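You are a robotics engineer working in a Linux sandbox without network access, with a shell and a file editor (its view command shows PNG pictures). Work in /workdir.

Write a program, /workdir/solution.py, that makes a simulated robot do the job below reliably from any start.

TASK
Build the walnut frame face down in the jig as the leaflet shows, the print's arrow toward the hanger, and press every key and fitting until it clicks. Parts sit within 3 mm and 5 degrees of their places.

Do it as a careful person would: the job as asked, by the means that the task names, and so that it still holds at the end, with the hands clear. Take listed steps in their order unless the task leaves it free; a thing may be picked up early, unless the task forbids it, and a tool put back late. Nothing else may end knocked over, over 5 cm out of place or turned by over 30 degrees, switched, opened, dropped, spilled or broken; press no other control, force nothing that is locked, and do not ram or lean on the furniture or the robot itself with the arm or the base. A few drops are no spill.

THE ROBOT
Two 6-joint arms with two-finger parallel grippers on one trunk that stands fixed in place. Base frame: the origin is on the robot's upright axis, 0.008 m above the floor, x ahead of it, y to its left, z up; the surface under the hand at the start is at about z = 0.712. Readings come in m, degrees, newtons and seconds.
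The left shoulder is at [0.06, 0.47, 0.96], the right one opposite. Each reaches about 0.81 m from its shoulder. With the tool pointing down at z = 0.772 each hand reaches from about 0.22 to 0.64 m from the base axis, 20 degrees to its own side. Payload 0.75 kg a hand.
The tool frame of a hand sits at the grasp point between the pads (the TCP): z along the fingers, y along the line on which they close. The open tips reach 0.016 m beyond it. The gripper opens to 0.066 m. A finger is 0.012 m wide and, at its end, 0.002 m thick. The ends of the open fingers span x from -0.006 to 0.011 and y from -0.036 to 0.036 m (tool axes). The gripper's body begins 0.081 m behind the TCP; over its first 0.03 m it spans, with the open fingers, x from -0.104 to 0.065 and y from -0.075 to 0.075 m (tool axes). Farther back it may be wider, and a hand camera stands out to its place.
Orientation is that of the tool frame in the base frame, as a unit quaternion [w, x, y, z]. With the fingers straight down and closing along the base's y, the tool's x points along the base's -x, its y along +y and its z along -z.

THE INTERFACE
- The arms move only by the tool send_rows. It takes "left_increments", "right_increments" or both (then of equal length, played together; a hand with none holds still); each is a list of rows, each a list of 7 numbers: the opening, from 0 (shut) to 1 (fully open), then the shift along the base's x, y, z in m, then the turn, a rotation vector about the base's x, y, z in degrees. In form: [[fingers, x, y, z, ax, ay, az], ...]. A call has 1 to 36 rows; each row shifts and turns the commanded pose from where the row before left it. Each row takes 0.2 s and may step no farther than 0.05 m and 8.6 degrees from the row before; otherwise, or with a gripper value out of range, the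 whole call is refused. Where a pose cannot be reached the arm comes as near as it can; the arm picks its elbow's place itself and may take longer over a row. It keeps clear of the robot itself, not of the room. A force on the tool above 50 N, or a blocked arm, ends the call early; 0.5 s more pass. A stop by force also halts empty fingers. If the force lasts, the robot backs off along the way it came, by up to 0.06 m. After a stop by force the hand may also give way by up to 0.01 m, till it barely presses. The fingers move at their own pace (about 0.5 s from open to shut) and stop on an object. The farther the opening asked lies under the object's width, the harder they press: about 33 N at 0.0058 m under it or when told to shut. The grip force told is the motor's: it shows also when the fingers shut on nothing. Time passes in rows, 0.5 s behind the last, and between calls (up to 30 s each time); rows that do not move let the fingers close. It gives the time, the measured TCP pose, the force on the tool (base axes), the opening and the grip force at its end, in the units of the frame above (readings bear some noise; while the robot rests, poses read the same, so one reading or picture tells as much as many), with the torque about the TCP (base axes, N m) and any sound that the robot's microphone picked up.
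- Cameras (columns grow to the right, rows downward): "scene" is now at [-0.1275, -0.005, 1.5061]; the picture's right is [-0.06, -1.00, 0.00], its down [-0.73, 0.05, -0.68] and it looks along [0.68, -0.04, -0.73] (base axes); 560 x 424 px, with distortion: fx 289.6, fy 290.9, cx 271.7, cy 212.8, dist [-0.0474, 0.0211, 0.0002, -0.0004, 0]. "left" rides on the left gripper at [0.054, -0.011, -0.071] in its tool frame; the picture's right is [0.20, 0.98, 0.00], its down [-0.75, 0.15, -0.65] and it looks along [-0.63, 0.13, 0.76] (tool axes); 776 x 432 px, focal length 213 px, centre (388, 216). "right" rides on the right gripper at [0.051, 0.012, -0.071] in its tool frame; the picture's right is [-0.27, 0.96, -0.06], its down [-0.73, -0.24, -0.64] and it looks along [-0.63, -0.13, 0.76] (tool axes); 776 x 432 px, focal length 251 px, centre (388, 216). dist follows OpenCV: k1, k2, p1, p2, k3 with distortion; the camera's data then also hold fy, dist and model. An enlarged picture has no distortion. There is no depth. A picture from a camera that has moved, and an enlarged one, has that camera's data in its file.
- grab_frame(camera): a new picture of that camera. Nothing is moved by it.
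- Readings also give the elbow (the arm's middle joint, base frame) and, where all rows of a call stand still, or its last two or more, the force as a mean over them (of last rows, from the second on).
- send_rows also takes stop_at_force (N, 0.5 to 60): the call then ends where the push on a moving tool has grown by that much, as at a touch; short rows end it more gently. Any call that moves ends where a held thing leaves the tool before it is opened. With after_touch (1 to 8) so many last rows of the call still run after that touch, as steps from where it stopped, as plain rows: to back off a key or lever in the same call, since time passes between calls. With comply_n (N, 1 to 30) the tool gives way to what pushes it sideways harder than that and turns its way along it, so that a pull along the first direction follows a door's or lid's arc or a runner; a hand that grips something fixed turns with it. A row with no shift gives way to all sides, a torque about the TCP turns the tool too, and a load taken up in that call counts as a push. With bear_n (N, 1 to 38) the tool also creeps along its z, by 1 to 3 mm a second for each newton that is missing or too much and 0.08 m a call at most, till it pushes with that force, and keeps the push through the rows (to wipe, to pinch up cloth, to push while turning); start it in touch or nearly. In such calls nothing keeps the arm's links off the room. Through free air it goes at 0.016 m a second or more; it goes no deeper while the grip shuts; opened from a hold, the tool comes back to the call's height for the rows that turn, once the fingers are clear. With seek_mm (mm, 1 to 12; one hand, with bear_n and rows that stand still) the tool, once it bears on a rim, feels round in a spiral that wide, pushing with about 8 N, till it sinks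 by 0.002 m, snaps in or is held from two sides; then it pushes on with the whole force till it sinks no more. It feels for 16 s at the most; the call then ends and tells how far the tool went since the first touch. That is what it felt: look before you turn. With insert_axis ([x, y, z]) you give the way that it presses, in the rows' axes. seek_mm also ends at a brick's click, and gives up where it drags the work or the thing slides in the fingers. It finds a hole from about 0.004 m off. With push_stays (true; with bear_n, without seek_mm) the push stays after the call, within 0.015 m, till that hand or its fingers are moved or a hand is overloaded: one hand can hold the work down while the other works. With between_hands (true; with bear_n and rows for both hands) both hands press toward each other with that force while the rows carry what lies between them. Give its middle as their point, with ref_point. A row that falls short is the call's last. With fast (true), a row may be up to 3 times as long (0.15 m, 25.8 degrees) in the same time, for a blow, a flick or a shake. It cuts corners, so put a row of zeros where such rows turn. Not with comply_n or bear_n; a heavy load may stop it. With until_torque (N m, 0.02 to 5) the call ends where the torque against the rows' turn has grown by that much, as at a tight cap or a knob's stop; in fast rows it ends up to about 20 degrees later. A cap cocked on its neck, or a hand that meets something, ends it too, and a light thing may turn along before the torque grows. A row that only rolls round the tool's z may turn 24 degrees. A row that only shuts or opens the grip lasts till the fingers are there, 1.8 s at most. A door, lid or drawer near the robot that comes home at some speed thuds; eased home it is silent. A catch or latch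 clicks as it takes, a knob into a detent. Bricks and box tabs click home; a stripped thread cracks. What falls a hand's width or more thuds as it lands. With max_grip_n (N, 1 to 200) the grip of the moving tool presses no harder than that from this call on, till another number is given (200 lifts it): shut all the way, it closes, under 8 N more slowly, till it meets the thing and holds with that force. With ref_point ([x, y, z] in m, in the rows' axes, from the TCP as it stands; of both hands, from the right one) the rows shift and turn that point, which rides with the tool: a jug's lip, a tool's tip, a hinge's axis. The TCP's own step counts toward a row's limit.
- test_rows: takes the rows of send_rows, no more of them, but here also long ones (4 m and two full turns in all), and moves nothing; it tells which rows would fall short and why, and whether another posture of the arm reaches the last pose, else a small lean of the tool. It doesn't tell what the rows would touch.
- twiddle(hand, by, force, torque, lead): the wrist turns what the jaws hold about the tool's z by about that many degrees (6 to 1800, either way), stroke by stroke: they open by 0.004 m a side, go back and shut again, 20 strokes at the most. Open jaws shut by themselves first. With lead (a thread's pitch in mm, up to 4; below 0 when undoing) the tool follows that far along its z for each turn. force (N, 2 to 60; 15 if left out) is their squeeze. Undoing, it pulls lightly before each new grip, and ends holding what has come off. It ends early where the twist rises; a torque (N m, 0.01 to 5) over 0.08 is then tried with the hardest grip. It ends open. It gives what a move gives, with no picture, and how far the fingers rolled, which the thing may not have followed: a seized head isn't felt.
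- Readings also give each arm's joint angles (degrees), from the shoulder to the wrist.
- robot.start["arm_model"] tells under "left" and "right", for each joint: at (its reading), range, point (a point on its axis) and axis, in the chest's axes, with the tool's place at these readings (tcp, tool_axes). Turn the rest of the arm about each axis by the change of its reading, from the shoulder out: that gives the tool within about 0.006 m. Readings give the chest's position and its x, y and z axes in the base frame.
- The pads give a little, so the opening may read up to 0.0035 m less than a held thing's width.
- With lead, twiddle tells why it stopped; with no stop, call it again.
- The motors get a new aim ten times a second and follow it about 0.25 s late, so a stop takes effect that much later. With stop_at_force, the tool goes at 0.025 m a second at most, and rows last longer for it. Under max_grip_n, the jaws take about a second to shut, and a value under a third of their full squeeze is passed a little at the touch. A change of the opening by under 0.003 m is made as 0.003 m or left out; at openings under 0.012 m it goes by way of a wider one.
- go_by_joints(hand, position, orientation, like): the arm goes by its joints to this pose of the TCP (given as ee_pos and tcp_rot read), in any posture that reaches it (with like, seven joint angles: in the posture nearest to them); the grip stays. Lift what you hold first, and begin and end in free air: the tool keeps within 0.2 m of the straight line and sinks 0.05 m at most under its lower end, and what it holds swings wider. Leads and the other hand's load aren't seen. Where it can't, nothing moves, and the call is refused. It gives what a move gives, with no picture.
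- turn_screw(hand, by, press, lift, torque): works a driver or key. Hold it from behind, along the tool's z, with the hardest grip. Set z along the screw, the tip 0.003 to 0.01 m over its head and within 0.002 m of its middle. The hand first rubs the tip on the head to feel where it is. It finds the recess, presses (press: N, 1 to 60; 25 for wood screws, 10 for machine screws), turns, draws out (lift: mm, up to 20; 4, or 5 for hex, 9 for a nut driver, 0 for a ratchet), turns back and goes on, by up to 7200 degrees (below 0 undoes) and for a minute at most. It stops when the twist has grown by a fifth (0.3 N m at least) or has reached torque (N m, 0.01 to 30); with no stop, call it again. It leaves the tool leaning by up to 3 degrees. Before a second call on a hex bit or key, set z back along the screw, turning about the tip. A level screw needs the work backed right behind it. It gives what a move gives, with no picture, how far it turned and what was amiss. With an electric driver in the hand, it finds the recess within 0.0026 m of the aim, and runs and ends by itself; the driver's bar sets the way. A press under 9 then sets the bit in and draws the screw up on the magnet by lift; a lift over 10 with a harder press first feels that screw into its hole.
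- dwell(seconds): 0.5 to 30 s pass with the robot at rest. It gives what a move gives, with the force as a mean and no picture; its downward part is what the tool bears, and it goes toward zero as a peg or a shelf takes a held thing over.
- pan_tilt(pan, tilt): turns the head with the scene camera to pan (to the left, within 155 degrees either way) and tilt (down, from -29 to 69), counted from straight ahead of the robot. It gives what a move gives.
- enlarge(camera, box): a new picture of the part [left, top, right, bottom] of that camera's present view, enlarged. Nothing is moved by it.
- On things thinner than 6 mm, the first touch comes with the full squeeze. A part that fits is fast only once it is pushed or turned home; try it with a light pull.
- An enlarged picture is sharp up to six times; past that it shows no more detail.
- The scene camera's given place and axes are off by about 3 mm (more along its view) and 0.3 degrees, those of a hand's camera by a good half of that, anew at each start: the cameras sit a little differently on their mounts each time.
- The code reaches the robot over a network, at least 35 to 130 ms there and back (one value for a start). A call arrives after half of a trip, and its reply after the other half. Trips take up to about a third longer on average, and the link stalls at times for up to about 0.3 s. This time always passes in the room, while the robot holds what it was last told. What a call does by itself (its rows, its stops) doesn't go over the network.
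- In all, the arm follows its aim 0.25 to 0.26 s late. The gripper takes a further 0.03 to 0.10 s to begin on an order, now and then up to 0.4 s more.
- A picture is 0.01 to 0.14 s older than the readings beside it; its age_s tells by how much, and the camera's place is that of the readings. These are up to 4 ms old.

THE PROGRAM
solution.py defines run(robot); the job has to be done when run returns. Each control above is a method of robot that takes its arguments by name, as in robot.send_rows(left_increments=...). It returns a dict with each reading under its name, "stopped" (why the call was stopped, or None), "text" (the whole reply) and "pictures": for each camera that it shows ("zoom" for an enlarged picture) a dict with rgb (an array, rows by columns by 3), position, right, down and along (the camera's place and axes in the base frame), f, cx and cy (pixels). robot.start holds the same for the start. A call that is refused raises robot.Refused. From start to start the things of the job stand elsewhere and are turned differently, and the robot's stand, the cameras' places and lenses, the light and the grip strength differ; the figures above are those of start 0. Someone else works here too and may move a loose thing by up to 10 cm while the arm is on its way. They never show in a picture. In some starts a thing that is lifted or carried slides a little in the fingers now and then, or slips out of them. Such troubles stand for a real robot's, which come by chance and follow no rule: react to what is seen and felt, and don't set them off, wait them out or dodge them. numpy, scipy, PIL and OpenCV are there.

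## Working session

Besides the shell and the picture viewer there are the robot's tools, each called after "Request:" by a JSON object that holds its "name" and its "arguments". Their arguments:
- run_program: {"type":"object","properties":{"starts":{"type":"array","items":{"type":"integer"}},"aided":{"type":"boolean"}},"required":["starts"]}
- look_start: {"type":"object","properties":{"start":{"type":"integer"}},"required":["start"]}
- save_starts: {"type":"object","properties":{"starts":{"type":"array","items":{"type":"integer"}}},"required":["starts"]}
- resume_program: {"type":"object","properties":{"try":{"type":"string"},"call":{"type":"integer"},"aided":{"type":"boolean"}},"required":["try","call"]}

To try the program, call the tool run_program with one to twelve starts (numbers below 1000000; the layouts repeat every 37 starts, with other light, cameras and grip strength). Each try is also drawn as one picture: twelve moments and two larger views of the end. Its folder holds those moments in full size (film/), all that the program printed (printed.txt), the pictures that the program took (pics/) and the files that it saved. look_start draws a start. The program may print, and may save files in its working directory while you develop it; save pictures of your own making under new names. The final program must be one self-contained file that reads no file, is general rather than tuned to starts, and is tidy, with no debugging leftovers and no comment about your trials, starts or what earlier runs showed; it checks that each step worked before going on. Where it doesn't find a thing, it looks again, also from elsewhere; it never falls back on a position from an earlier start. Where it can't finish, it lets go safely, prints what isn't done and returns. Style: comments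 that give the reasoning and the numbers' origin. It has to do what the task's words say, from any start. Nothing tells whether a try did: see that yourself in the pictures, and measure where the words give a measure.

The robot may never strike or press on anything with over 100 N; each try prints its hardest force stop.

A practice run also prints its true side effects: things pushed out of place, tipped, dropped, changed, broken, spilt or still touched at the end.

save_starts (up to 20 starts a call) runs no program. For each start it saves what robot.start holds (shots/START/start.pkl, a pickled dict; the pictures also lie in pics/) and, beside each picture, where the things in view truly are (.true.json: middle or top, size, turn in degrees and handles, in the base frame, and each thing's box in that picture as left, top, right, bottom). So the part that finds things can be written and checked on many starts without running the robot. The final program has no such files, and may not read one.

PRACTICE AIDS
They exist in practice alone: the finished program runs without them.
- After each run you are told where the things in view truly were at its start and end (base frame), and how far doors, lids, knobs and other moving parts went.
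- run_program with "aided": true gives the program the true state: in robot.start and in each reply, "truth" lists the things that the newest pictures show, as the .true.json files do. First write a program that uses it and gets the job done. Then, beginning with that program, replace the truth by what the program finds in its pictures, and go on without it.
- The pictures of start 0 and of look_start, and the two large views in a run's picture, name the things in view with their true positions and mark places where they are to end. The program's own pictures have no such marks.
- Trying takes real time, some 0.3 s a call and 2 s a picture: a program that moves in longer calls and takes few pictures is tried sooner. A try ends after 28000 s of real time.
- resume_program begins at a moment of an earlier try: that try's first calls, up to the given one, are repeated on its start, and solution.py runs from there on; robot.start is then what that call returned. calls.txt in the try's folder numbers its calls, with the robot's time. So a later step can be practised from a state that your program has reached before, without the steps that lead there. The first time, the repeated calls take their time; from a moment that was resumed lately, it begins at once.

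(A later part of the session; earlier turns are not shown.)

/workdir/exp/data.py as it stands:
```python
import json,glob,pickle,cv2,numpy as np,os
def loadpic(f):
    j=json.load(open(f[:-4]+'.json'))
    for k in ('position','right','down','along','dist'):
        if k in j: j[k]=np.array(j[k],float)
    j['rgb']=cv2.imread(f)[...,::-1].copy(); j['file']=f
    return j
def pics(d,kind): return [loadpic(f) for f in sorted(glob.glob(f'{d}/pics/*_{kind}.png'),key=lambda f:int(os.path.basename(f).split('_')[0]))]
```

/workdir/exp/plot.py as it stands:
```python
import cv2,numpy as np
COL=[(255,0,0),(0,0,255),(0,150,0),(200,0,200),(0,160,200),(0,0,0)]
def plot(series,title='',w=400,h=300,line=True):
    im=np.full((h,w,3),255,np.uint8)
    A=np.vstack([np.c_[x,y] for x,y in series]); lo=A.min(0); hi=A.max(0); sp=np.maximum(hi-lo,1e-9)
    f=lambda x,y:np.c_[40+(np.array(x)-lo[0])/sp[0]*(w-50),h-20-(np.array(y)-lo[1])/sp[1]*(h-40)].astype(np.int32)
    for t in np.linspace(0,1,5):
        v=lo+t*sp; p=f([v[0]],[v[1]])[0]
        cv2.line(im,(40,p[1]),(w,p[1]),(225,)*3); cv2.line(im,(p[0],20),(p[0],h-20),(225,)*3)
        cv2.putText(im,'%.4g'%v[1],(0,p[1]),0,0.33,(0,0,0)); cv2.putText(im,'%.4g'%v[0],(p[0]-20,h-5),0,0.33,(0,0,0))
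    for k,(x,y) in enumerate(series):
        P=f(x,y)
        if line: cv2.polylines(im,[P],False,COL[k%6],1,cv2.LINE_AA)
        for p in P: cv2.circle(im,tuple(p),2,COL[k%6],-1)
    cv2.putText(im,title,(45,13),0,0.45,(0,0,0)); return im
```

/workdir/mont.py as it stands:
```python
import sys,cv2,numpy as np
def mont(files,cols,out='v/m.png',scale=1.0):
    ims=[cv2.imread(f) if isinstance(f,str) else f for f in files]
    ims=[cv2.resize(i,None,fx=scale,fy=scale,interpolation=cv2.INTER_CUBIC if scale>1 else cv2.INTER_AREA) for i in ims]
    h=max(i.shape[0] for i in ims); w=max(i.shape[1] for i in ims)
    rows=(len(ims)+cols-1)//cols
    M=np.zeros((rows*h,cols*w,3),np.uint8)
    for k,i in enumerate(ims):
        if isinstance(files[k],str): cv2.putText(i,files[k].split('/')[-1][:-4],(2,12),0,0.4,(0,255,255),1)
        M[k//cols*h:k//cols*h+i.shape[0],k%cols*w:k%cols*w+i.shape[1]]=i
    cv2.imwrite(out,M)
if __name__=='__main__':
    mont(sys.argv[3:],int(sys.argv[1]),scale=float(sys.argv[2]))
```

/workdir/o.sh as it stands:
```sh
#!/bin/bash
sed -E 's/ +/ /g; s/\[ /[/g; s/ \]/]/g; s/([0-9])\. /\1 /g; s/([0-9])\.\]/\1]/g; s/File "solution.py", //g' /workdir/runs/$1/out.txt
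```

```bash
cd /workdir && cat src/80_job.py
```

```text
# ---------------------------------------------------------------------------------------------
# The job.
# ---------------------------------------------------------------------------------------------

class Worker:
    def __init__(self, robot):
        self.link, self.bench = Link(robot), Bench()
        self.arms = self.left, self.right = [Arm(self.link, self.bench, side) for side in ("left", "right")]
        self.lens = robot.start["pictures"]["scene"]
        self.frame = {}         # the mouldings in the jig, by the number of their side

    def overview(self):
        """The whole bench from the head, in eight enlarged tiles, with both arms out of the way."""
        for arm in self.arms:
            arm.park()
        lens = self.lens
        centre, half = np.array([lens["cx"], lens["cy"]]), lens["f"] * np.array([0.2, 0.15])
        middles = [centre + lens["f"] * np.array([u, v]) for v in (-0.12, 0.14) for u in (-0.51, -0.17, 0.17, 0.51)]
        view = stitched([self.link.picture("scene", np.r_[m - half, m + half]) for m in middles])
        return view

    def prepare(self):
        self.link.call("pan_tilt", pan=0, tilt=52)
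        self.lens = self.link.picture("scene")
        view = self.overview()
        self.bench.survey(view)
        Calibration(self.bench, self.arms).run()
        fit([view], self.bench.bodies, self.bench.of("jig", "rack", "long", "short"), [([view], spread(15, 15, 0.3, 0.3))], (25, 10, 3))
        self.eye = view.T

    # ----- finding and taking a part

    def hold_up(self, arm, view, things, doubt=spread(1.2, 1.2, 0.3, 0.3), reaches=(8, 4, 3)):
        """Fit things, given with their doubts, and with them the tool's true pose, which the arm takes over."""
        views = view if isinstance(view, list) else [view]
        bodies = self.bench.bodies + arm.riders()
        groups = [(list(key) if isinstance(key, tuple) else [key], leeway) for key, leeway in things.items()]
        found = fit(views, bodies, sum((group for group, _ in groups), [self.bench.jig]), [(views, doubt)] + groups, reaches)
        arm.trim = views[0].T @ inv(arm.chain.tool(arm.joints))
        return found

    def spot(self, arm, part):
        """Look at a part from close by; returns whether it lies about where it was thought to."""
        large = part.kind in ("long", "short")
        view = arm.look() if large else arm.look(part.middle, part.shape.radius + 0.012)
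        before = part.T
        match = self.bench.settle(view, part, 8 * MM, arm.riders(), (0, 20, -20) if part.kind == "key" else (0,), spread(4, 0, 0, 8))
        if match > 0.3:
            match = self.hold_up(arm, view, {part: spread(3, 0, 0, 3)})[part][0]
        if match < ENOUGH.get(part.kind, 0.6):
            part.T = before
        return match >= ENOUGH.get(part.kind, 0.6)

    def find_again(self, part, arm):
        """Find a part that is not where it was: by this hand's camera, or else by the others."""
        if part in self.bench.bodies:
            self.bench.bodies.remove(part)
        found = self.bench.seek(arm.look(), part.kind, 1, arm.pose[:2, 3], (0.25, 0.25), arm.riders()) or self.search(part.kind, 1)
        part.T, part.hand = found[0].T, None
        self.bench.bodies[self.bench.bodies.index(found[0])] = part

    def search(self, kind, count):
        view = self.overview()
        fit([view], self.bench.bodies, [self.bench.jig], [([view], spread(10, 10, 0.5, 0.5))], (20, 8, 3))
        found = self.bench.seek(view, kind, count)
        if len(found) < count:
            raise Trouble(f"a {kind} was not found")
        return found

    def take(self, part, how):
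        """Close the fingers on the part; returns False if it is not there any more."""
        part.T = how.place
        arm, relative = how.arm, inv(part.T) @ how.T
        self.other(arm).park()
        arm.opening = min(WIDEST, how.grasp.width + 0.03)
        arm.travel(arm.within_reach(shift(EZ * (part.shape.high[2] + 0.015)) @ how.T))
        if not self.spot(arm, part):
            return False
        if part.kind in ROUND:
            part.T[:3, :3] = how.place[:3, :3]
        arm.opening = how.grasp.width + 2 * how.play
        goal = part.T @ relative
        arm.straight(shift(EZ * (part.shape.high[2] - apply(relative, TIP)[2] + 8 * MM)) @ goal)
        miss = arm.lower_to(goal)
        if norm(miss[:3]) > 3 * MM:
            raise Trouble(f"the fingers did not get around the {part.kind}")
        width = arm.grip(0)
        if not -5 * MM < width - how.grasp.width < 2 * MM:
            raise Trouble(f"the fingers closed to {width / MM:.0f} mm on the {part.kind}")
        # The fingers have centred and squared the part between them.
        inside = inv(arm.pose) @ part.T
        pinch, across = apply(how.grasp.T, TIP), inside[:3, :3] @ how.grasp.T[:3, 1]
        if part.kind not in ROUND:
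            inside = nudged(inside @ shift(pinch), np.r_[0, 0, 0, cross(across * np.sign(across[1]), EY)]) @ shift(-pinch)
        self.bench.bodies.remove(part)
        part.T, part.hand, arm.held = shift(-EY * apply(inside, pinch)[1]) @ inside, arm.side, part
        return True

    def other(self, arm):
        return self.right if arm is self.left else self.left

    def let_go(self, arm, play=4 * MM):
        part = arm.held
        part.T, part.hand, arm.held = arm.pose @ part.T, None, None
        self.bench.bodies.append(part)
        arm.grip(arm.width + 3 * MM + 2 * play)

    def carry(self, arm, place, height):
        """Bring the load to this height above place."""
        arm.travel(arm.within_reach(shift(height * EZ) @ place @ inv(arm.held.T)))

    def set_down(self, arm, place):
        part = arm.held
        self.carry(arm, place, 0.015)
        arm.straight(place @ inv(part.T), -2 * EZ, 0.008)
        self.let_go(arm)
        part.T = flat(*part.T[:2, 3], place[2, 3], yaw_of(part.T))

    def fetch(self, part, places):
        """Take the part in a grasp in which it can be put at one of its places; returns the arm and that pose."""
        for _ in range(5):
            _, taking, leaving, arrives = next_leg(self.arms, part, places)
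            if not self.take(part, taking):
                self.find_again(part, taking.arm)
            elif arrives:
                return taking.arm, leaving.place
            else:
                self.set_down(taking.arm, leaving.place)
        raise Trouble(f"the {part.kind} could not be taken the right way")

    # ----- step 2: the mouldings

    def lay_moulding(self, part, seat):
        """The stops leave it about 1 mm all round, less than the arm can aim for, so it is rubbed into place."""
        bench = self.bench
        edge = shift(bench.mm(0, DIM["width"], 0))
        rolled = [seat @ edge @ turn(-EX * angle * DEG) @ inv(edge) for angle in (0, 8, 16)]
        arm, place = self.fetch(part, rolled if part.kind == "long" else rolled[:1])
        # A long one comes down inside its place, clear of the stops; a short one outside, clear of the long ones.
        along, aside = seat[:3, 0], seat[:3, 1] * (4 * MM if part.kind == "long" else -2.5 * MM)
        self.carry(arm, shift(aside) @ place, bench.mm(DIM["stop_z" if part.kind == "long" else "height"]) + 0.012)
        self.hold_up(arm, arm.look(), {part: IN_HAND, **{m: spread(0.7, 0, 0, 0.3) for m in self.frame.values()}})
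        arm.lower_to(shift(aside + EZ * (bench.mm(DIM["stop_z"]) + 4 * MM)) @ place @ inv(part.T), tries=0)
        if part.kind == "short":
            arm.straight(shift(EZ * bench.mm(DIM["stop_z"] - 2)) @ place @ inv(part.T), -EZ)
        for swing in (0, 3, 4.5, 6):
            goal, point = place @ inv(part.T), apply(part.T, bench.mm(0, 15, 0))
            if swing:
                miss = arm.miss(goal, point)[:3] + (0.5 * aside if part.kind == "long" else seat[:3, 1] * swing * 0.3 * MM)
                arm.rub([miss + along * k * swing * MM for k in (0.5, 1, 0, -1, 0)], 3, point)
            if arm.miss(goal, point)[2] > -bench.mm(DIM["stop_z"] - 2.5) or (part.kind == "long" and not swing):
                arm.straight(shift(0.5 * aside * (part.kind == "long")) @ goal, -2 * EZ, 0.008)
            self.hold_up(arm, arm.look(), {part: IN_HAND, **{m: spread(0.7, 0, 0, 0.3) for m in self.frame.values()}})
            ends = apply(inv(place) @ arm.pose @ part.T, [part.shape.high * (1, 0, 0), part.shape.high * (-1, 0, 0)])
            note("ends", ends[:, 2] / MM, tw(arm.miss(place @ inv(part.T), point)), arm.reading("force"))
            if ends[:, 2].max() < 6 * MM:
                break
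        else:
            raise Trouble("a moulding did not go down between the stops")
        goal = place @ inv(part.T)
        arm.straight(shift(-0.4 * aside * (part.kind == "long")) @ goal, -EZ)
        note("final", tw(arm.miss(goal, point)), arm.reading("force"))
        self.let_go(arm)
        part.T = flat(*part.T[:2, 3], seat[2, 3], yaw_of(part.T))
        return arm

    # ----- steps 3, 8 and 9: keys and fittings

    def close_look(self, arm, part, seat):
        """Measure a part against its seat; returns the part's pose in the seat's frame."""
        views = [arm.look(), arm.look(apply(seat.T, EZ * (seat.depth + 5 * MM)), part.shape.radius + 0.015)]
        things = {body: spread(0.7, 0.2 * (body.kind == "backing"), 0, 0.3) for body in seat.bodies}
        self.match = self.hold_up(arm, views, {part: IN_HAND if part.hand else spread(1, 3, 3, 2), **things})[part][0]
        return inv(seat.T) @ (arm.pose @ part.T if part.hand else part.T)

    def insert(self, part, seat):
        """Start a key in its socket, or a fitting on its studs, and let it drop."""
        started = shift(EZ * (seat.depth - 3 * MM))
        arm, place = self.fetch(part, [seat.T @ started])
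        started = inv(seat.T) @ place
        self.carry(arm, place, 0.015)
        self.close_look(arm, part, seat)
        arm.lower_to(shift(6 * MM * EZ) @ seat.T @ started @ inv(part.T), part.T[:3, 3], MM)
        self.close_look(arm, part, seat)
        for swing in (0, 1.5, 2.5, 3.5, 2, 3, 4.5):
            goal, point = seat.T @ started @ inv(part.T), part.T[:3, 3]
            if swing:
                miss = arm.miss(goal, point)[:3]
                ring = [rot(EZ * k * 60 * DEG) @ unit(miss * (1, 1, 0)) * swing * MM for k in range(7)]
                arm.rub([miss + offset for offset in ring] + [miss], 3, point)
            else:
                arm.straight(shift(OFFSET) @ goal, -0.5 * EZ, 0.003)
            there = self.close_look(arm, part, seat)
            note("  IN", swing, tw(difference(there, started)), arm.reading("force"), self.link.clicks)
            if there[2, 3] < seat.depth - 2 * MM:
                break
        else:
            raise Trouble(f"the {part.kind} did not go into its seat")
        self.let_go(arm)
        arm.rise(0.02)
        part.T = seat.T @ flat(0, 0, 2 * MM, yaw_of(started))
        there = self.close_look(arm, part, seat)
        note("  DROPPED", tw(difference(there, flat(0, 0, 0, yaw_of(started)))), self.link.clicks)

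    def press_stance(self, spot, part):
        """The arm and the tool's pose for pressing with a corner of the shut fingertips, leaning no more than needed."""
        options = []
        for arm, lean in itertools.product(self.arms, (12, 22, 30, 37, 43, 48, 52)):
            out = spot - arm.shoulder
            R = tool_axes(math.atan2(out[1], out[0]) / DEG, lean)
            T = pose(R, spot - R @ CORNER)
            q = arm.reach(T)
            if q is not None and self.bench.room([hand_at(shift(3 * MM * EZ) @ T, 0)], [part]) > 0:
                # A hard push puts the shoulder's command 6 degrees beyond where it stands.
                options.append((lean / 20 + max(0, (q[1] - arm.chain.high[1]) / DEG + 9), arm, T))
        if not options:
            raise Trouble(f"no hand can press the {part.kind}")
        return min(options, key=lambda option: option[0])[1:]

    def press(self, part, seat):
        """Press a part home, harder and harder, until it clicks."""
        top = part.shape.high * EZ
        arm, T = self.press_stance(apply(part.T, top), part)
        self.other(arm).park()
        arm.opening = 0.03
        arm.travel(arm.within_reach(shift(0.018 * EZ) @ T))
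        self.close_look(arm, part, seat)
        arm.grip(0)
        T[:3, 3] = apply(part.T, top) - T[:3, :3] @ CORNER
        arm.lower_to(shift(4 * MM * EZ) @ T, CORNER)
        clicks = self.link.clicks
        for force in (3, 10, 17, 24, 30, 36):
            arm.straight(T if force == 3 else shift(-2 * MM * EZ) @ arm.pose, -force * EZ)
            note("  PRESS", force, tw(arm.miss(T, CORNER)), arm.reading("force"), self.link.clicks)
            if self.link.clicks > clicks:
                break
        arm.rise(0.02)
        arm.grip(0.03)
        there = self.close_look(arm, part, seat)
        note("  HOME", there[:3, 3] / MM, tilt_of(there) / DEG)

    # ----- steps 4 to 7: the sheets

    def rebate(self, sheet):
        """Where a sheet lies when it is in: midway between the mouldings, on the sheets before it."""
        bench, sides = self.bench, self.bench.sides()
        moved = sum((m.T - sides[k])[:3, 3] @ sides[k][:3, 1] * sides[k][:3, 1] for k, m in self.frame.items()) / 2
        yaw = np.mean([yaw_of(inv(sides[k]) @ m.T) for k, m in self.frame.items()])
        below = sum(make_shape(kind, bench.scale).high[2] for kind in SHEETS[:SHEETS.index(sheet.kind)])
        return shift(moved) @ bench.jig.T @ flat(0, 0, bench.mm(DIM["ledge"]) + below, yaw)

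    def watch(self, arm):
        """Measure by the head's camera how the sheet sits in the hand, whose own camera sees it only edge on."""
        sheet, bench = arm.held, self.bench
        there = sheet.at(arm.pose @ sheet.T)
        outline = View(self.lens).project(np.concatenate([apply(b.T, b.shape.corners) for b in (there, bench.jig)]))
        view = View(self.link.picture("scene", np.r_[outline.min(0) - 4, outline.max(0) + 4]))
        view.T = self.eye
        bodies = bench.bodies + [there] + [hand_at(a.pose, a.width) for a in self.arms]
        fit([view], bodies, [bench.jig, *self.frame.values()], [([view], spread(3, 3, 0.2, 0.2))], (8, 3))
        # It can slide along the pads and turn about the pinch.
        pinch = Body("pinch", None, arm.pose @ shift(TIP))
        free = np.kron(np.eye(2), pinch.T[:3, :3]) @ np.diag([3 * MM, 0.3 * MM, 3 * MM, 0.7 * DEG, 3 * DEG, 0.5 * DEG])
        before = sheet.T
        match = fit([view], bodies, [there], [([pinch, there], free)], (14, 6, 3))[there]
        sheet.T = inv(arm.pose) @ there.T
        note("  watch", match, tw(difference(sheet.T, before))); snap(view, bodies, [there, bench.jig])
        return match[0]

    def draw_sheet(self, sheet, how):
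        """Lift a sheet out of the rack."""
        arm, bench = how.arm, self.bench
        self.other(arm).park()
        arm.opening = 0.032
        arm.travel(arm.within_reach(shift(0.03 * EZ) @ how.T))
        before = bench.rack.T
        self.hold_up(arm, arm.look(), {(bench.rack, *bench.of(*SHEETS[SHEETS.index(sheet.kind):])): spread(2, 0.5, 0, 0.5)})
        arm.lower_to(bench.rack.T @ inv(before) @ how.T)
        self.pinch(arm, sheet, bench.rack.T @ inv(before) @ how.place)
        bench.bodies.remove(sheet)
        arm.rise(0.03)

    def pinch(self, arm, sheet, place):
        """Shut the fingers on a sheet, which is at place and comes to lie flat between them."""
        width = arm.grip(0)
        note("  pinch", width / MM, arm.reading("finger_force"))
        if not 0.4 * MM < width < 6 * MM:
            raise Trouble(f"the fingers closed to {width / MM:.1f} mm on the {sheet.kind}")
        inside = inv(arm.pose @ shift(TIP)) @ place
        inside = turn(cross(inside[:3, 2], EY * np.sign(inside[1, 2]))) @ inside
        inside[1, 3] = -inside[1, 2] * self.bench.mm(DIM["sheet_z"]) / 2
        sheet.T, sheet.hand, arm.held = shift(TIP) @ inside, arm.side, sheet

    def fetch_sheet(self, sheet, place):
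        """Take the sheet by the edge that will be the near one. From the rack it comes by its top edge, so the
        print and the backing, whose top goes to the far side, are passed to the other hand."""
        bench, slot = self.bench, SHEETS.index(sheet.kind)
        # Where the arm is too short to come down upright, it leans, and the sheet hinges between the fingertips.
        hinge = bench.rack.T @ shift(bench.mm((slot - 1.5) * DIM["slot"], 0, DIM["rack_z"] + 2 * DIM["sheet_x"] - BITE))
        hanging = [hinge @ turn(-EY * lean * DEG) @ inv(hinge) @ bench.sheet_in_slot(sheet.kind, slot, 0).T for lean in range(0, 25, 3)]
        tops = sheet_grasps(bench, 1)
        takes = stances(self.arms, tops, sheet, hanging, later=0.7)

        def laying(arms, grasps, place):
            """The wrist needs room to roll on as the sheet is let down, which it has with the camera on the arm's side."""
            return {key: [s for s in options if s.T[1, 0] * s.arm.sign > 0] for key, options in stances(arms, grasps, sheet, [place]).items()}

        if sheet.kind in ("pane", "mount"):
            plan = best_pair(takes, laying(self.arms, tops, place @ turn(EZ * math.pi)))
            if plan[1:]:
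                note("plan", plan[0], plan[1].grasp.label)
                self.draw_sheet(sheet, plan[1])
                return plan[2]
        bottoms, plans = sheet_grasps(bench, -1), []
        leaves = laying([self.left], bottoms, place)
        for x, roll in itertools.product((0.36, 0.42), range(0, 360, 45)):
            meeting = [flat(x, 0, bench.table + 0.19, -90 * DEG) @ turn(EX * roll * DEG)]
            if abs(meeting[0][:3, 2] @ self.eye[:3, 2]) > 0.5:
                first = best_pair({k: s for k, s in takes.items() if k[0] is self.right}, stances([self.right], tops, sheet, meeting))
                plans.append((first, best_pair(stances([self.left], bottoms, sheet, meeting), leaves)))
        first, second = min(plans, key=lambda plan: plan[0][0] + plan[1][0])
        if not (first[1:] and second[1:]):
            raise Trouble(f"no way was found to bring the {sheet.kind} to the frame")
        note("plan", first[0], first[1].grasp.label, second[0], second[1].grasp.label, *[s.arm.reach(s.T) / DEG // 1 for s in first[1:] + second[1:]])
        self.draw_sheet(sheet, first[1])
        self.right.travel(first[2].T)
        self.left.opening = 0.04
        self.left.travel(second[1].T @ shift(-0.05 * EZ))
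        self.watch(self.right)
        there = self.right.pose @ sheet.T
        self.left.straight(there @ second[1].grasp.T)
        self.left.lower_to(there @ second[1].grasp.T)
        self.pinch(self.left, sheet, there)
        self.right.held = None
        self.right.grip(0.04)
        self.right.straight(self.right.pose @ shift(-0.06 * EZ))
        self.right.park()
        return second[2]

    def lay_sheet(self, sheet):
        """Set the sheet's far edge into the rebate and let the near one down. A finger can't be drawn out from
        under it without dragging it along, so it is first rested on the near stud, and then pushed in."""
        bench, half = self.bench, self.bench.mm(DIM["sheet_x"])
        slope = shift(half * EX) @ turn(EY * 30 * DEG) @ shift(-half * EX)
        how = self.fetch_sheet(sheet, self.rebate(sheet) @ slope)
        arm, sloping, frame = how.arm, inv(self.rebate(sheet)) @ how.place, {tuple(self.frame.values()): spread(0.7, 0, 0, 0.3)}

        def goal(x, y, z):
            return self.rebate(sheet) @ shift(np.array([x, y, z]) * MM) @ sloping @ inv(sheet.T)

        rim = (self.frame[0].T[2, 3] + bench.mm(DIM["height"]) - self.rebate(sheet)[2, 3]) / MM
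        short = -bench.mm(15) / MM      # brings its near edge 4 mm past the stud
        arm.travel(goal(short, 0, rim + 16))
        self.hold_up(arm, arm.look(), frame)
        self.watch(arm)
        edge = apply(sheet.T @ inv(sloping), half * EX)
        arm.lower_to(goal(short, 0, rim + 5), edge, MM)
        arm.through([goal(short, y, z) for y, z in ((0, -1), (2.5, -1.5), (-2.5, -2), (0, -1.5))])
        note("  edge", tw(arm.miss(goal(short, 0, 0), edge)), arm.reading("force")); self.watch(arm)
        self.let_go(arm, 11 * MM)
        seat = self.rebate(sheet)
        sheet.T = seat @ flat(0, 0, 0, yaw_of(sloping))
        # From here on the fingertips are steered, in mm from the near moulding's inner top edge.
        lip = seat @ shift((-half - MM, 0, rim * MM))
        lower = TIP - np.sign(arm.pose[2, 1]) * EY * arm.width / 2
        start = inv(lip) @ arm.pose @ shift(lower)

        def tip_at(x, z, point=TIP, steeper=17):
            return lip @ pose(rot(EY * steeper * DEG) @ start[:3, :3], (x * MM, start[1, 3], z * MM)) @ shift(-point)

        x, _, z = start[:3, 3] / MM
        arm.through([tip_at(x / 3 - 2, z / 2 + 1, lower, 8), tip_at(-3, 2, lower)])
        note("  down", tw(arm.miss(tip_at(-3, 2, lower), lower)), arm.reading("force")); snap(arm.look(), [], [])
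        arm.through([tip_at(-8, 1.5, lower), tip_at(-24, 1.5, lower), tip_at(-42, -3, lower)])
        arm.grip(0)
        arm.lower_to(tip_at(-25, 4)); snap(arm.look(), [], [])
        arm.through([tip_at(-14, 1.5), tip_at(-4, 0.5), tip_at(6, 1)])
        note("  pushed", tw(arm.miss(tip_at(6, 1), TIP)), arm.reading("force")); snap(arm.look(), [], [])
        arm.through([tip_at(-4, 2), tip_at(-12, 20)])
        return arm


OFFSET = np.zeros(3)


class Seat:
    """Where a part belongs, given on each of the bodies that hold it, and how far it slides to get there."""

    def __init__(self, kind, depth, places):
        self.kind, self.depth, self.places, self.bodies = kind, depth, places, list(places)

    @property
    def T(self):
        poses = [body.T @ place for body, place in self.places.items()]
        return nudged(poses[0], difference(poses[-1], poses[0]) / 2)


def key_seat(bench, first, second):
    """The socket in the mitre between two mouldings that follow each other."""
    c = DIM["notch_at"] / 2 ** 0.5
    places = {m: flat(*bench.mm(end * (DIM[m.kind] / 2 - c), c, DIM["height"] - DIM["key_z"]), end * 45 * DEG)
              for m, end in ((first, 1), (second, -1))}
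    return Seat("key", bench.mm(DIM["key_z"]), places)


def button_seat(bench, moulding):
    return Seat("button", bench.mm(DIM["stud_z"]), {moulding: shift(bench.mm(0, DIM["stud_at"], DIM["height"]))})


# How a part may have moved between the fingers: along the tool's x and z, and about its y.
IN_HAND = np.diag([1.5 * MM, 0.3 * MM, 1.5 * MM, 1 * DEG, 2 * DEG, 0.7 * DEG])
```

```bash
cd /workdir && cat exp/hook.py exp/sim.py exp/e12.py exp/e13.py exp/f22.py exp/fake.py exp/f23.py
```

```text
# ---- dev only ----
import pickle,time,os,sys,io,traceback
np.set_printoptions(precision=2,suppress=True,linewidth=220)
LOG=[]; T0=time.time(); OUT=open('out.txt','w')
def tw(t): return np.r_[t[:3]/MM,t[3:]/DEG]
def note(*a): print('[%d %ds]'%(len(LOG)+BASE[0],time.time()-T0),*a,file=OUT,flush=True)
BASE=[0]
_call=Link.call
def call(self,name,**kw):
    t=time.time(); r=_call(self,name,**kw)
    LOG.append(dict(n=len(LOG)+1+BASE[0],name=name,kw=kw,real=time.time()-t,r={k:v for k,v in r.items() if k!='pictures'},last={k:v for k,v in self.readings.items() if k not in('pictures','truth')}))
    return r
Link.call=call
_follow=Arm.follow
FOL=[]
def follow(self,path,*a,**k):
    q0=self.joints; r=_follow(self,path,*a,**k); q=self.joints
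    FOL.append(dict(n=len(LOG)+BASE[0],side=self.side,q0=q0,goal=path[-1],prev=path[-2] if len(path)>1 else q0,q=q,err=tw(difference(self.chain.tool(q),self.chain.tool(path[-1])))))
    return r
Arm.follow=follow
class P(pickle.Pickler):
    def persistent_id(self,o):
        if isinstance(o,Link): return 'link'
        if isinstance(o,type) and globals().get(o.__name__) is o and o.__module__==Link.__module__: return 'class:'+o.__name__
def save_state(w,name=None):
    n=len(LOG)+BASE[0]; P(open(name or 'state%d.pkl'%n,'wb')).dump(w); note('state saved',n)
def load_state(robot,d,n):
    link=Link(robot); BASE[0]=n
    class U(pickle.Unpickler):
        def persistent_load(self,i): return link if i=='link' else globals()[i[6:]]
    w=U(open('/workdir/runs/%s/state%d.pkl'%(d,n),'rb')).load()
    for b in w.bench.of('jig','rack',*LOOSE,*SHEETS)+[a.held for a in w.arms if a.held]: b.shape=make_shape(b.kind,w.bench.scale)
    return w
def save_log(robot):
    pickle.dump(LOG,open('log.pkl','wb')); pickle.dump(FOL,open('fol.pkl','wb')); pickle.dump({k:v for k,v in robot.start.items() if k!='pictures'},open('start.pkl','wb'))
SNAP=[0]
def snap(view,bodies,used,text=''):
    im=(255*(view.rgb[...,::-1]/255.)**0.65).astype(np.uint8).copy()
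    for b in used:
        e=Edges(view,b,bodies,5)
        if not len(e): continue
        e.measure(3)
        for p,s in zip(e.uv,e.support()): cv2.circle(im,tuple(np.round(p*16).astype(int)),16,(0,255,0) if s>0.3 else (0,0,255),-1,cv2.LINE_AA,4)
    SNAP[0]+=1; cv2.putText(im,'%d %s'%(len(LOG)+BASE[0],text),(3,24),0,0.8,(0,255,255),2); cv2.imwrite('s%04d_%03d.jpg'%(len(LOG)+BASE[0],SNAP[0]),im)
def run(robot):
    try: go(robot)
    except Exception: note(*[l.strip()[:140] for l in traceback.format_exc().splitlines() if l.startswith("  File") or not l.startswith(" ")][-5:]); print(traceback.format_exc().splitlines()[-1])
    finally: save_log(robot)
_hold=Worker.hold_up
def hold_up(self,arm,view,things,*a,**k):
    V=view if isinstance(view,list) else [view]; th=things; things=[b[0] if isinstance(b,tuple) else b for b in th]; T={b:b.T.copy() for b in things}; t0=V[0].T.copy(); f=_hold(self,arm,view,th,*a,**k)
    note(' look',arm.side[0],tw(difference(V[0].T,t0)).round(1),'jig %.2f/%d'%f[self.bench.jig],*['| %s%s %.2f/%d %s'%(b.kind,'*'*(b.hand is not None),*f[b],tw(difference(b.T,T[b])).round(1)[slice(None) if b.hand else [0,1,5]]) for b in things if f[b][1]])
    for v in V: snap(v,self.bench.bodies+arm.riders(),list(f)+arm.riders()[:1])
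    return f
Worker.hold_up=hold_up
_lower=Arm.lower_to
def lower_to(self,*a,**k):
    n=len(LOG); m=_lower(self,*a,**k); note(' lower',len(LOG)-n,tw(m).round(1),self.reading('force')); return m
Arm.lower_to=lower_to
_take=Worker.take
def take(self,part,how):
    note('take',part.kind,how.arm.side,how.grasp.label,(part.middle*1e3).round()); r=_take(self,part,how); note(' width %.1f of %.1f'%(how.arm.width/MM,how.grasp.width/MM) if r else 'NOT THERE',how.arm.reading('finger_force')); return r
Worker.take=take
def truth(robot,w,names):
    out=[]
    for t in w.link.call('grab_frame',camera='scene').get('truth',[]):
        if any(n in t['name'] for n in names): out.append(t); note('  true',t['name'],t['centre'],t['yaw'],t['tilt'])
    return out
def extra(r): return [l for l in r['text'].splitlines() if not l.startswith(('left','right','chest','head','time_s'))]
"""Kinematic stand-in for the robot: catches Python errors and planning failures."""
from fake import *
import dev,traceback
VERBOSE=[0]
dev.note=lambda *a:VERBOSE[0] and print(*a)
dev.snap=lambda *a,**k:None
class Sim:
    Refused=KeyError
    def __init__(s,w):
        s.w=w; s.start=w.link.robot.start; s.r=dict(w.link.readings); s.n=0; s.rows=0; w.link.robot=s
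        s.q={a:a.joints for a in w.arms}; s.c={a:a.command.copy() for a in w.arms}
    def send_rows(s,**kw):
        s.n+=1; s.r=dict(s.r,stopped=None,text='',heard=None)
        for a in s.w.arms:
            rows=kw.get(a.side+'_increments')
            if not rows: continue
            T=a.nominal.tool(s.c[a])
            for r in rows:
                assert norm(r[1:4])<=0.05 and norm(r[4:])<=8.6,r
                s.rows+=1; T=nudged(T,np.r_[r[1:4],np.radians(r[4:])]); c=a.nominal.solve(T,s.c[a])
                if c is None or (c<a.nominal.low).any() or (c>a.nominal.high).any(): s.r['text']='out of reach'; print('CMD LIMIT',None if c is None else (c/DEG).round()); continue
                s.c[a]=c; s.q[a]=np.clip(s.q[a],c+a.SAG-a.PLAY,c+a.SAG+a.PLAY)
            if getattr(s,'stop',None) is not None: s.q[a]=s.stop; s.r['heard']=s.heard
            T=a.nominal.tool(s.q[a]); v=rotvec(T); an=norm(v); s.r[a.side+'_ee_pos']=T[:3,3]; s.r[a.side+'_tcp_rot']=np.r_[np.cos(an/2),np.sin(an/2)*unit(v)]
            s.r[a.side+'_joint angles']=np.insert(s.q[a],2,0)/DEG
            o=rows[-1][0]*WIDEST
            if o==0 and not a.held:
                P=a.trim@a.chain.tool(s.q[a]); y=np.linspace(-.03,.03,241)
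                for b in s.w.bench.of(*LOOSE,*SHEETS)+[x.held.at(x.pose@x.held.T) for x in s.w.arms if x.held]:
                    for x in(-1,4,9): o=max(o,(b.distance(apply(P,np.c_[y*0+x*MM,y,y*0+.0158]))<0).sum()*.00025)
            elif o==0: o=s.r[a.side+'_grip_width']
            s.r[a.side+'_grip_width']=o
        return s.r
    def grab_frame(s,camera): s.n+=1; p=s.w.lens if camera=='scene' else s.start['pictures'][camera]; return dict(pictures={camera:dict(p,rgb=p['rgb']*0)})
    def enlarge(s,camera,box): return dict(pictures=dict(zoom=s.grab_frame(camera)['pictures'][camera]))
_f=Arm.follow
def follow(self,path,push=None,*a,**k):
    S=self.link.robot; S.stop=None if push is None else path[-1]; S.heard=None
    if push is not None and norm(push)>8: S.stop=self.joints
    if push is not None and norm(push)>29: S.heard='snap'
    r=_f(self,path,push,*a,**k); S.stop=None; return r
Arm.follow=follow
dev.fit=lambda views,bodies,used,*a,**k:{b:(1.0,200) for b in used}
Worker.spot=lambda *a:True
def tb(): print(*[l.strip()[:110].replace('File "/workdir/src/','') for l in traceback.format_exc().splitlines() if l.startswith("  File") or not l.startswith(" ")][-5:])
def go(robot):
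    w=load_state(robot,'015_start3',128); B=w.bench; done=[]
    OFFSET[:]=(0.0012,0.0012,0)
    for i in (0,3,2,1):
        seat=key_seat(B,w.frame[i],w.frame[(i+1)%4]); part=min([b for b in B.of('key') if b not in [d[0] for d in done]],key=lambda b:norm(b.middle-seat.T[:3,3]))
        note('KEY',i,tw(difference(inv(seat.T)@seat.bodies[1].T@seat.places[seat.bodies[1]],np.eye(4)))*2)
        w.insert(part,seat); done.append((part,seat)); w.done=done; save_state(w)
    for part,seat in done[::-1]: w.press(part,seat)
    save_state(w)
    for i in (2,0):
        seat=button_seat(B,w.frame[i]); part=min([b for b in B.of('button') if b not in [d[0] for d in done]],key=lambda b:norm(b.middle-seat.T[:3,3]))
        w.insert(part,seat); done.append((part,seat)); w.press(part,seat)
def go(robot):
    w=load_state(robot,'020_start3',281); B=w.bench
    for kind in SHEETS:
        sheet=B.of(kind)[0]; arm=w.lay_sheet(sheet); T=sheet.T
        mid=B.jig.T[:3,3]; out=unit((mid-arm.shoulder)*(1,1,0)); arm.opening=WIDEST
        arm.travel(arm.within_reach(pose(tool_axes(math.atan2(out[1],out[0])/DEG,0),mid-0.09*out+0.1*EZ)))
        w.hold_up(arm,arm.look(),{tuple(w.frame.values()):spread(.7,0,0,.3),sheet:spread(3,3,3,1)}); note('LIES',tw(difference(inv(T)@sheet.T,np.eye(4)))); save_state(w)
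from sim import *
w=offline('020_start3',281); S=Sim(w); VERBOSE[0]=1
for kind in SHEETS:
    t=time.time()
    try: a=w.lay_sheet(w.bench.of(kind)[0]); a.park()
    except Exception: tb(); break
    print(kind,S.n,S.rows,time.time()-t)
from dev import *
class Fake:
    Refused=KeyError
    def __init__(s,k): s.start=pickle.load(open('/workdir/shots/%d/start.pkl'%k,'rb'))
def fake_worker(k,B):
    w=Worker(Fake(k)); w.bench=B
    for a in w.arms: a.bench=B
    return w
if __name__=='__main__':
    v,B=pickle.load(open('/tmp/f14.pkl','rb'))[0]; w=fake_worker(0,B)
    t=time.time(); print(w.left.room(w.left.joints),time.time()-t)
    for a,p in ((w.left,(0.45,0.3,0.8)),(w.right,(0.45,0.0,0.8)),(w.right,(.25,-.58,1.02))):
        t=time.time(); P=a.route(a.within_reach(pose(tool_axes(-30*a.sign,10),p))); print(len(P),time.time()-t,len(a.rows(P,.04)))
def offline(d,n):
    link=Link(Fake(0)); L=pickle.load(open('/workdir/runs/%s/log.pkl'%d,'rb')); link.readings=[l for l in L if l['n']==n][0]['last']
    class U(pickle.Unpickler):
        def persistent_load(self,i): return link if i=='link' else globals()[i[6:]]
    return U(open('/workdir/runs/%s/state%d.pkl'%(d,n),'rb')).load()
from fake import *
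w=offline('024_start3',405); B=w.bench; a=w.left
G={l['n']:l['file'] for l in logpics('runs/024_start3')}
v=View(loadpic(G[405]),a.pose,a.mount,'left'); b=B.of('backing')[0]; S=w.rebate(b)
x,y=np.meshgrid(np.arange(80,-80,-.25),np.arange(100,-100,-.25),indexing='ij')
im=v.sample(v.project(apply(S,np.dstack([x,y,x*0+3])*MM)))
im=(255*(im[...,::-1]/255.)**.65).astype(np.uint8).copy()
for X in range(-60,61,20):
    for Y in range(-80,81,20): cv2.circle(im,((100-Y)*4,(80-X)*4),1+(X==Y==0),(0,0,255),-1)
cv2.imwrite('v/m.png',im)
```

```bash
cd /workdir && cat exp/dev.py && ./o.sh 024_start3 | tail -32 && ls runs/024_start3 | tail -30
```

```text
import sys,glob,os,time,pickle,json
sys.path.insert(0,'/workdir/exp'); sys.path.insert(0,'/workdir')
for _f in sorted(glob.glob('/workdir/src/*.py')): exec(compile(open(_f).read(),_f,'exec'))
from data import loadpic,pics
from mont import mont
from plot import plot
np.set_printoptions(precision=2,suppress=True,linewidth=200)
def draw(view,bodies,used=None,k=1,text='',gamma=0.65):
    im=(255*(view.rgb[...,::-1]/255.)**gamma).astype(np.uint8).copy()
    if k!=1: im=cv2.resize(im,None,fx=k,fy=k,interpolation=cv2.INTER_CUBIC)
    for b in used or bodies:
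        e=Edges(view,b,bodies)
        if not len(e): continue
        e.measure(3)
        for p,s in zip(e.uv,e.support()):
            cv2.circle(im,tuple(np.round(((p+.5)*k-.5)*16).astype(int)),10,(0,255,0) if s>0.3 else (0,0,255),-1,cv2.LINE_AA,4)
    cv2.putText(im,text,(3,14),0,0.5,(0,255,255)); return im
def tw(t): return np.r_[t[:3]/MM,t[3:]/DEG]
def logpics(d):
    L=pickle.load(open(d+'/log.pkl','rb'))
    F=sorted([f for f in glob.glob(d+'/pics/*.png') if not os.path.basename(f).startswith('000')],key=lambda f:int(os.path.basename(f).split('_')[0]))
    G=[l for l in L if l['name'] in('grab_frame','enlarge')]
    for l,f in zip(G,F[-len(G):]): l['file']=f; l['cam']=l['kw']['camera']
    return G
from scipy.spatial import cKDTree
def refine(items,names,maker,reach=4,prior=2.0):
    """items: (views, body, bodies, basis, arg) with the body's own pose free by basis. One Gauss-Newton step on DIM."""
    H=np.eye(len(names))/prior**2; g=np.zeros(len(names)); cache={}
    for views,body,bodies,basis,arg in items:
        if arg not in cache:
            P=maker(arg); dP=[]
            key=lambda S:np.c_[S.points,np.abs(S.directions)*1e-3]
            for n in names:
                DIM[n]+=0.005; Q=maker(arg); DIM[n]-=0.005
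                d,i=cKDTree(key(Q)).query(key(P)); D=(Q.points[i]-P.points)/0.005; D[d>5e-5]=0; dP.append(D)
            cache[arg]=P,np.array(dP)
        body.shape,dP=cache[arg]; A=[];B=[];O=[];M=[]
        for v in views:
            e=Edges(v,body,bodies)
            if not len(e): continue
            e.measure(reach); T=v.outer(body)@body.T
            A.append(np.einsum('nj,knj->nk',e.gradient()@T[:3,:3],dP[:,e.index])); B.append(e.jacobian(v.outer(body),body.T)@basis); O.append(e.offset); M.append(e.merit)
        if not A: continue
        A,B,O,M=map(np.concatenate,(A,B,O,M)); w=M*np.exp(-.5*(O/(reach*0.5))**2); t=w.sum(1); r=(w*O).sum(1)/(t+1e-9); w=t/(t+.25)/(3+len(t)/50)/0.5**2
        Bi=np.linalg.inv((B.T*w)@B+np.eye(B.shape[1])); AB=(A.T*w)@B
        H+=(A.T*w)@A-AB@Bi@AB.T; g+=(A.T*w)@r-AB@Bi@((B.T*w)@r)
    C=np.linalg.inv(H); d=C@g
    for n,x in zip(names,d): DIM[n]+=x
    cache={}
    for views,body,bodies,basis,arg in items:
        if arg not in cache: cache[arg]=maker(arg)
        body.shape=cache[arg]
    return ' '.join('%s=%.2f(%.2f)'%(n,DIM[n],s) for n,s in zip(names,np.sqrt(np.diag(C))))
KIND={'long moulding':'long','short moulding':'short','dovetail key':'key','retaining button':'button','wall buffer':'buffer','sawtooth hanger':'hanger'}
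def truth_bodies(T,s=None):
    s=s or [t for t in T if t['name']=='long moulding'][0]['size'][0]/0.228; S={}; out=[]
    for t in T:
        k=KIND.get(t['name'])
        if not k: continue
        if k not in S: S[k]=make_shape(k,s)
        P=flat(*t['centre'],t['yaw']*DEG)@shift(-S[k].centre); b=Body(k,S[k],P); b.truth=t; out.append(b)
    return out,s
def crop(view,bodies,b,size=180,pad=1.25,at=None,rad=None,text='',raw=False):
    X=b.middle if at is None else at; c=view.project(X) if b.hand is None else view.pixels(apply(view.outer(b),X)); Z=apply(view.outer(b),X)[2]
    r=(rad or b.shape.radius)*pad*view.f/Z; k=size/2/r
    M=np.array([[k,0,size/2-.5-k*c[0]],[0,k,size/2-.5-k*c[1]]])
    im=cv2.warpAffine((255*(view.rgb[...,::-1]/255.)**0.65).astype(np.uint8),M,(size,size),flags=cv2.INTER_CUBIC)
    if not raw:
      for bb in ([b] if at is None else bodies):
        e=Edges(view,bb,bodies)
        if len(e):
            e.measure(3)
            for p,s in zip(e.uv@M[:,:2].T+M[:,2],e.support()): cv2.circle(im,tuple(np.round(p*16).astype(int)),12,(0,255,0) if s>0.3 else (0,0,255),-1,cv2.LINE_AA,4)
    cv2.putText(im,text,(2,11),0,0.38,(0,255,255)); return im
[341 103s] watch (np.float64(0.9957983193277311), 238) [1.8 -1.06 0.82 1.06 0.18 -0.36]
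[343 105s] lower 1 [-0.7 0.2 -0.3 0.1 0.3 -0.3] [2.1 -1.5 1.8]
[344 106s] pinch 2.7 33.0
[350 128s] look l [0.6 1.1 -0 -0 0 -0] jig 1.00/39 | long 0.39/139 [-0.2 -0.4 0.2]
[351 129s] watch (np.float64(0.7013888888888888), 144) [1.52 -0.86 -3.02 0.99 0.28 0.05]
[354 132s] lower 3 [-0.6 -2.3 1.4 -0.1 0 -0.2] [-2.4 7.8 2.7]
[355 137s] edge [0.16 -0.69 3.41 -0.1 -0.32 0.05] [0.2 0.1 -1.8]
[356 138s] watch (np.float64(0.7483443708609272), 151) [0.61 4.01 -5.53 -3.95 -0.16 -0.04]
[358 147s] down [0.12 -1.79 0.21 -0.31 0.01 0.18] [-4.8 7.3 4.2]
[364 155s] lower 3 [0.4 -0.4 1 -0.1 -0 -0.1] [-2.3 7.6 1.1]
[366 160s] pushed [2.24 -0.56 0.22 0.19 -0 0.19] [-4.1 6.6 2.6]
[370 167s] look l [0.1 0.4 0.9 -0.3 -0 -0] jig 0.93/149 | long 0.93/95 [2.3 -1.1 0.6] | print 1.00/102 [-0.6 0.8 -0.5]
[370 167s] LIES [-0.67 0.76 2.5 -0.33 -0.1 -0.51]
[370 167s] state saved 370
[370 167s] plan 0.0 (1, 0, -25) 0.046607832612555376 (1, 0, 25) [8 36 73 2 70 -78] [33 33 119 123 76 -70] [32 37 111 117 74 118] [68 53 69 -77 53 22]
[373 174s] look r [-0.6 -0.1 0.6 -0.2 -0.3 0.1] jig 0.96/102 | rack 1.00/276 [-0.6 -0.7 0]
[374 174s] lower 1 [-0.6 -0.2 -0 0.2 0.4 0] [0.7 0.6 1.8]
[375 175s] pinch 2.0999999999999996 32.9
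[379 187s] watch (np.float64(0.5255972696245734), 293) [2.67 -0.09 0.26 0.44 0.05 -0.62]
[381 189s] lower 1 [0.4 0.4 -0 -0 0.2 0.2] [4.3 -4 -3.6]
[382 190s] pinch 2.0999999999999996 32.8
[388 209s] look l [0.5 -0.2 0.7 -0.1 -0.1 -0.1] jig 0.84/55 | long 0.56/9 [-0.8 0.2 0.2]
[389 210s] watch (np.float64(0.3764705882352941), 170) [-2.59 -0.52 -3.17 0.12 2.44 0.74]
[391 213s] lower 2 [0.2 0.6 0.4 0 0.1 0] [-1 1.5 0.7]
[392 218s] edge [-1.73 1.51 -3.79 0.24 0.23 -0.14] [0.7 -4.1 -2.4]
[393 219s] watch (np.float64(0.553072625698324), 179) [0.26 1.98 2.35 -2.86 1.8 1.26]
[395 228s] down [-1.89 -1.13 -0.43 -0.05 0.41 -0.15] [-4.2 7.9 3.7]
[399 236s] lower 1 [0.3 -0.7 0.6 -0.2 0.1 -0.2] [-3.3 6.2 2.4]
[401 241s] pushed [0.74 -1.08 -0.56 -0.07 0.06 -0.15] [-5.6 7.7 3.7]
[405 249s] look l [0.3 -0.8 -0.1 0.3 0.1 0.1] jig 0.88/240 | long 0.60/5 [-0.7 0.1 -0.4] | backing 0.21/137 [-2.5 -1.1 -0.5]
[405 249s] LIES [-2.37 -1.33 1.59 -3.39 -1.2 -0.46]
[405 249s] state saved 405
s0314_011.jpg
s0319_012.jpg
s0322_013.jpg
s0328_014.jpg
s0330_015.jpg
s0333_016.jpg
s0335_017.jpg
s0341_018.jpg
s0350_019.jpg
s0351_020.jpg
s0356_021.jpg
s0359_022.jpg
s0365_023.jpg
s0367_024.jpg
s0370_025.jpg
s0373_026.jpg
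s0379_027.jpg
s0388_028.jpg
s0389_029.jpg
s0393_030.jpg
s0396_031.jpg
s0400_032.jpg
s0402_033.jpg
s0405_034.jpg
solution.py
start.pkl
state306.pkl
state333.pkl
state370.pkl
state405.pkl
```

```bash
cd /workdir && python3 mont.py 2 1 runs/024_start3/s0333_016.jpg runs/024_start3/s0350_019.jpg runs/024_start3/s0370_025.jpg runs/024_start3/s0405_034.jpg
```

```text
(no output)
```

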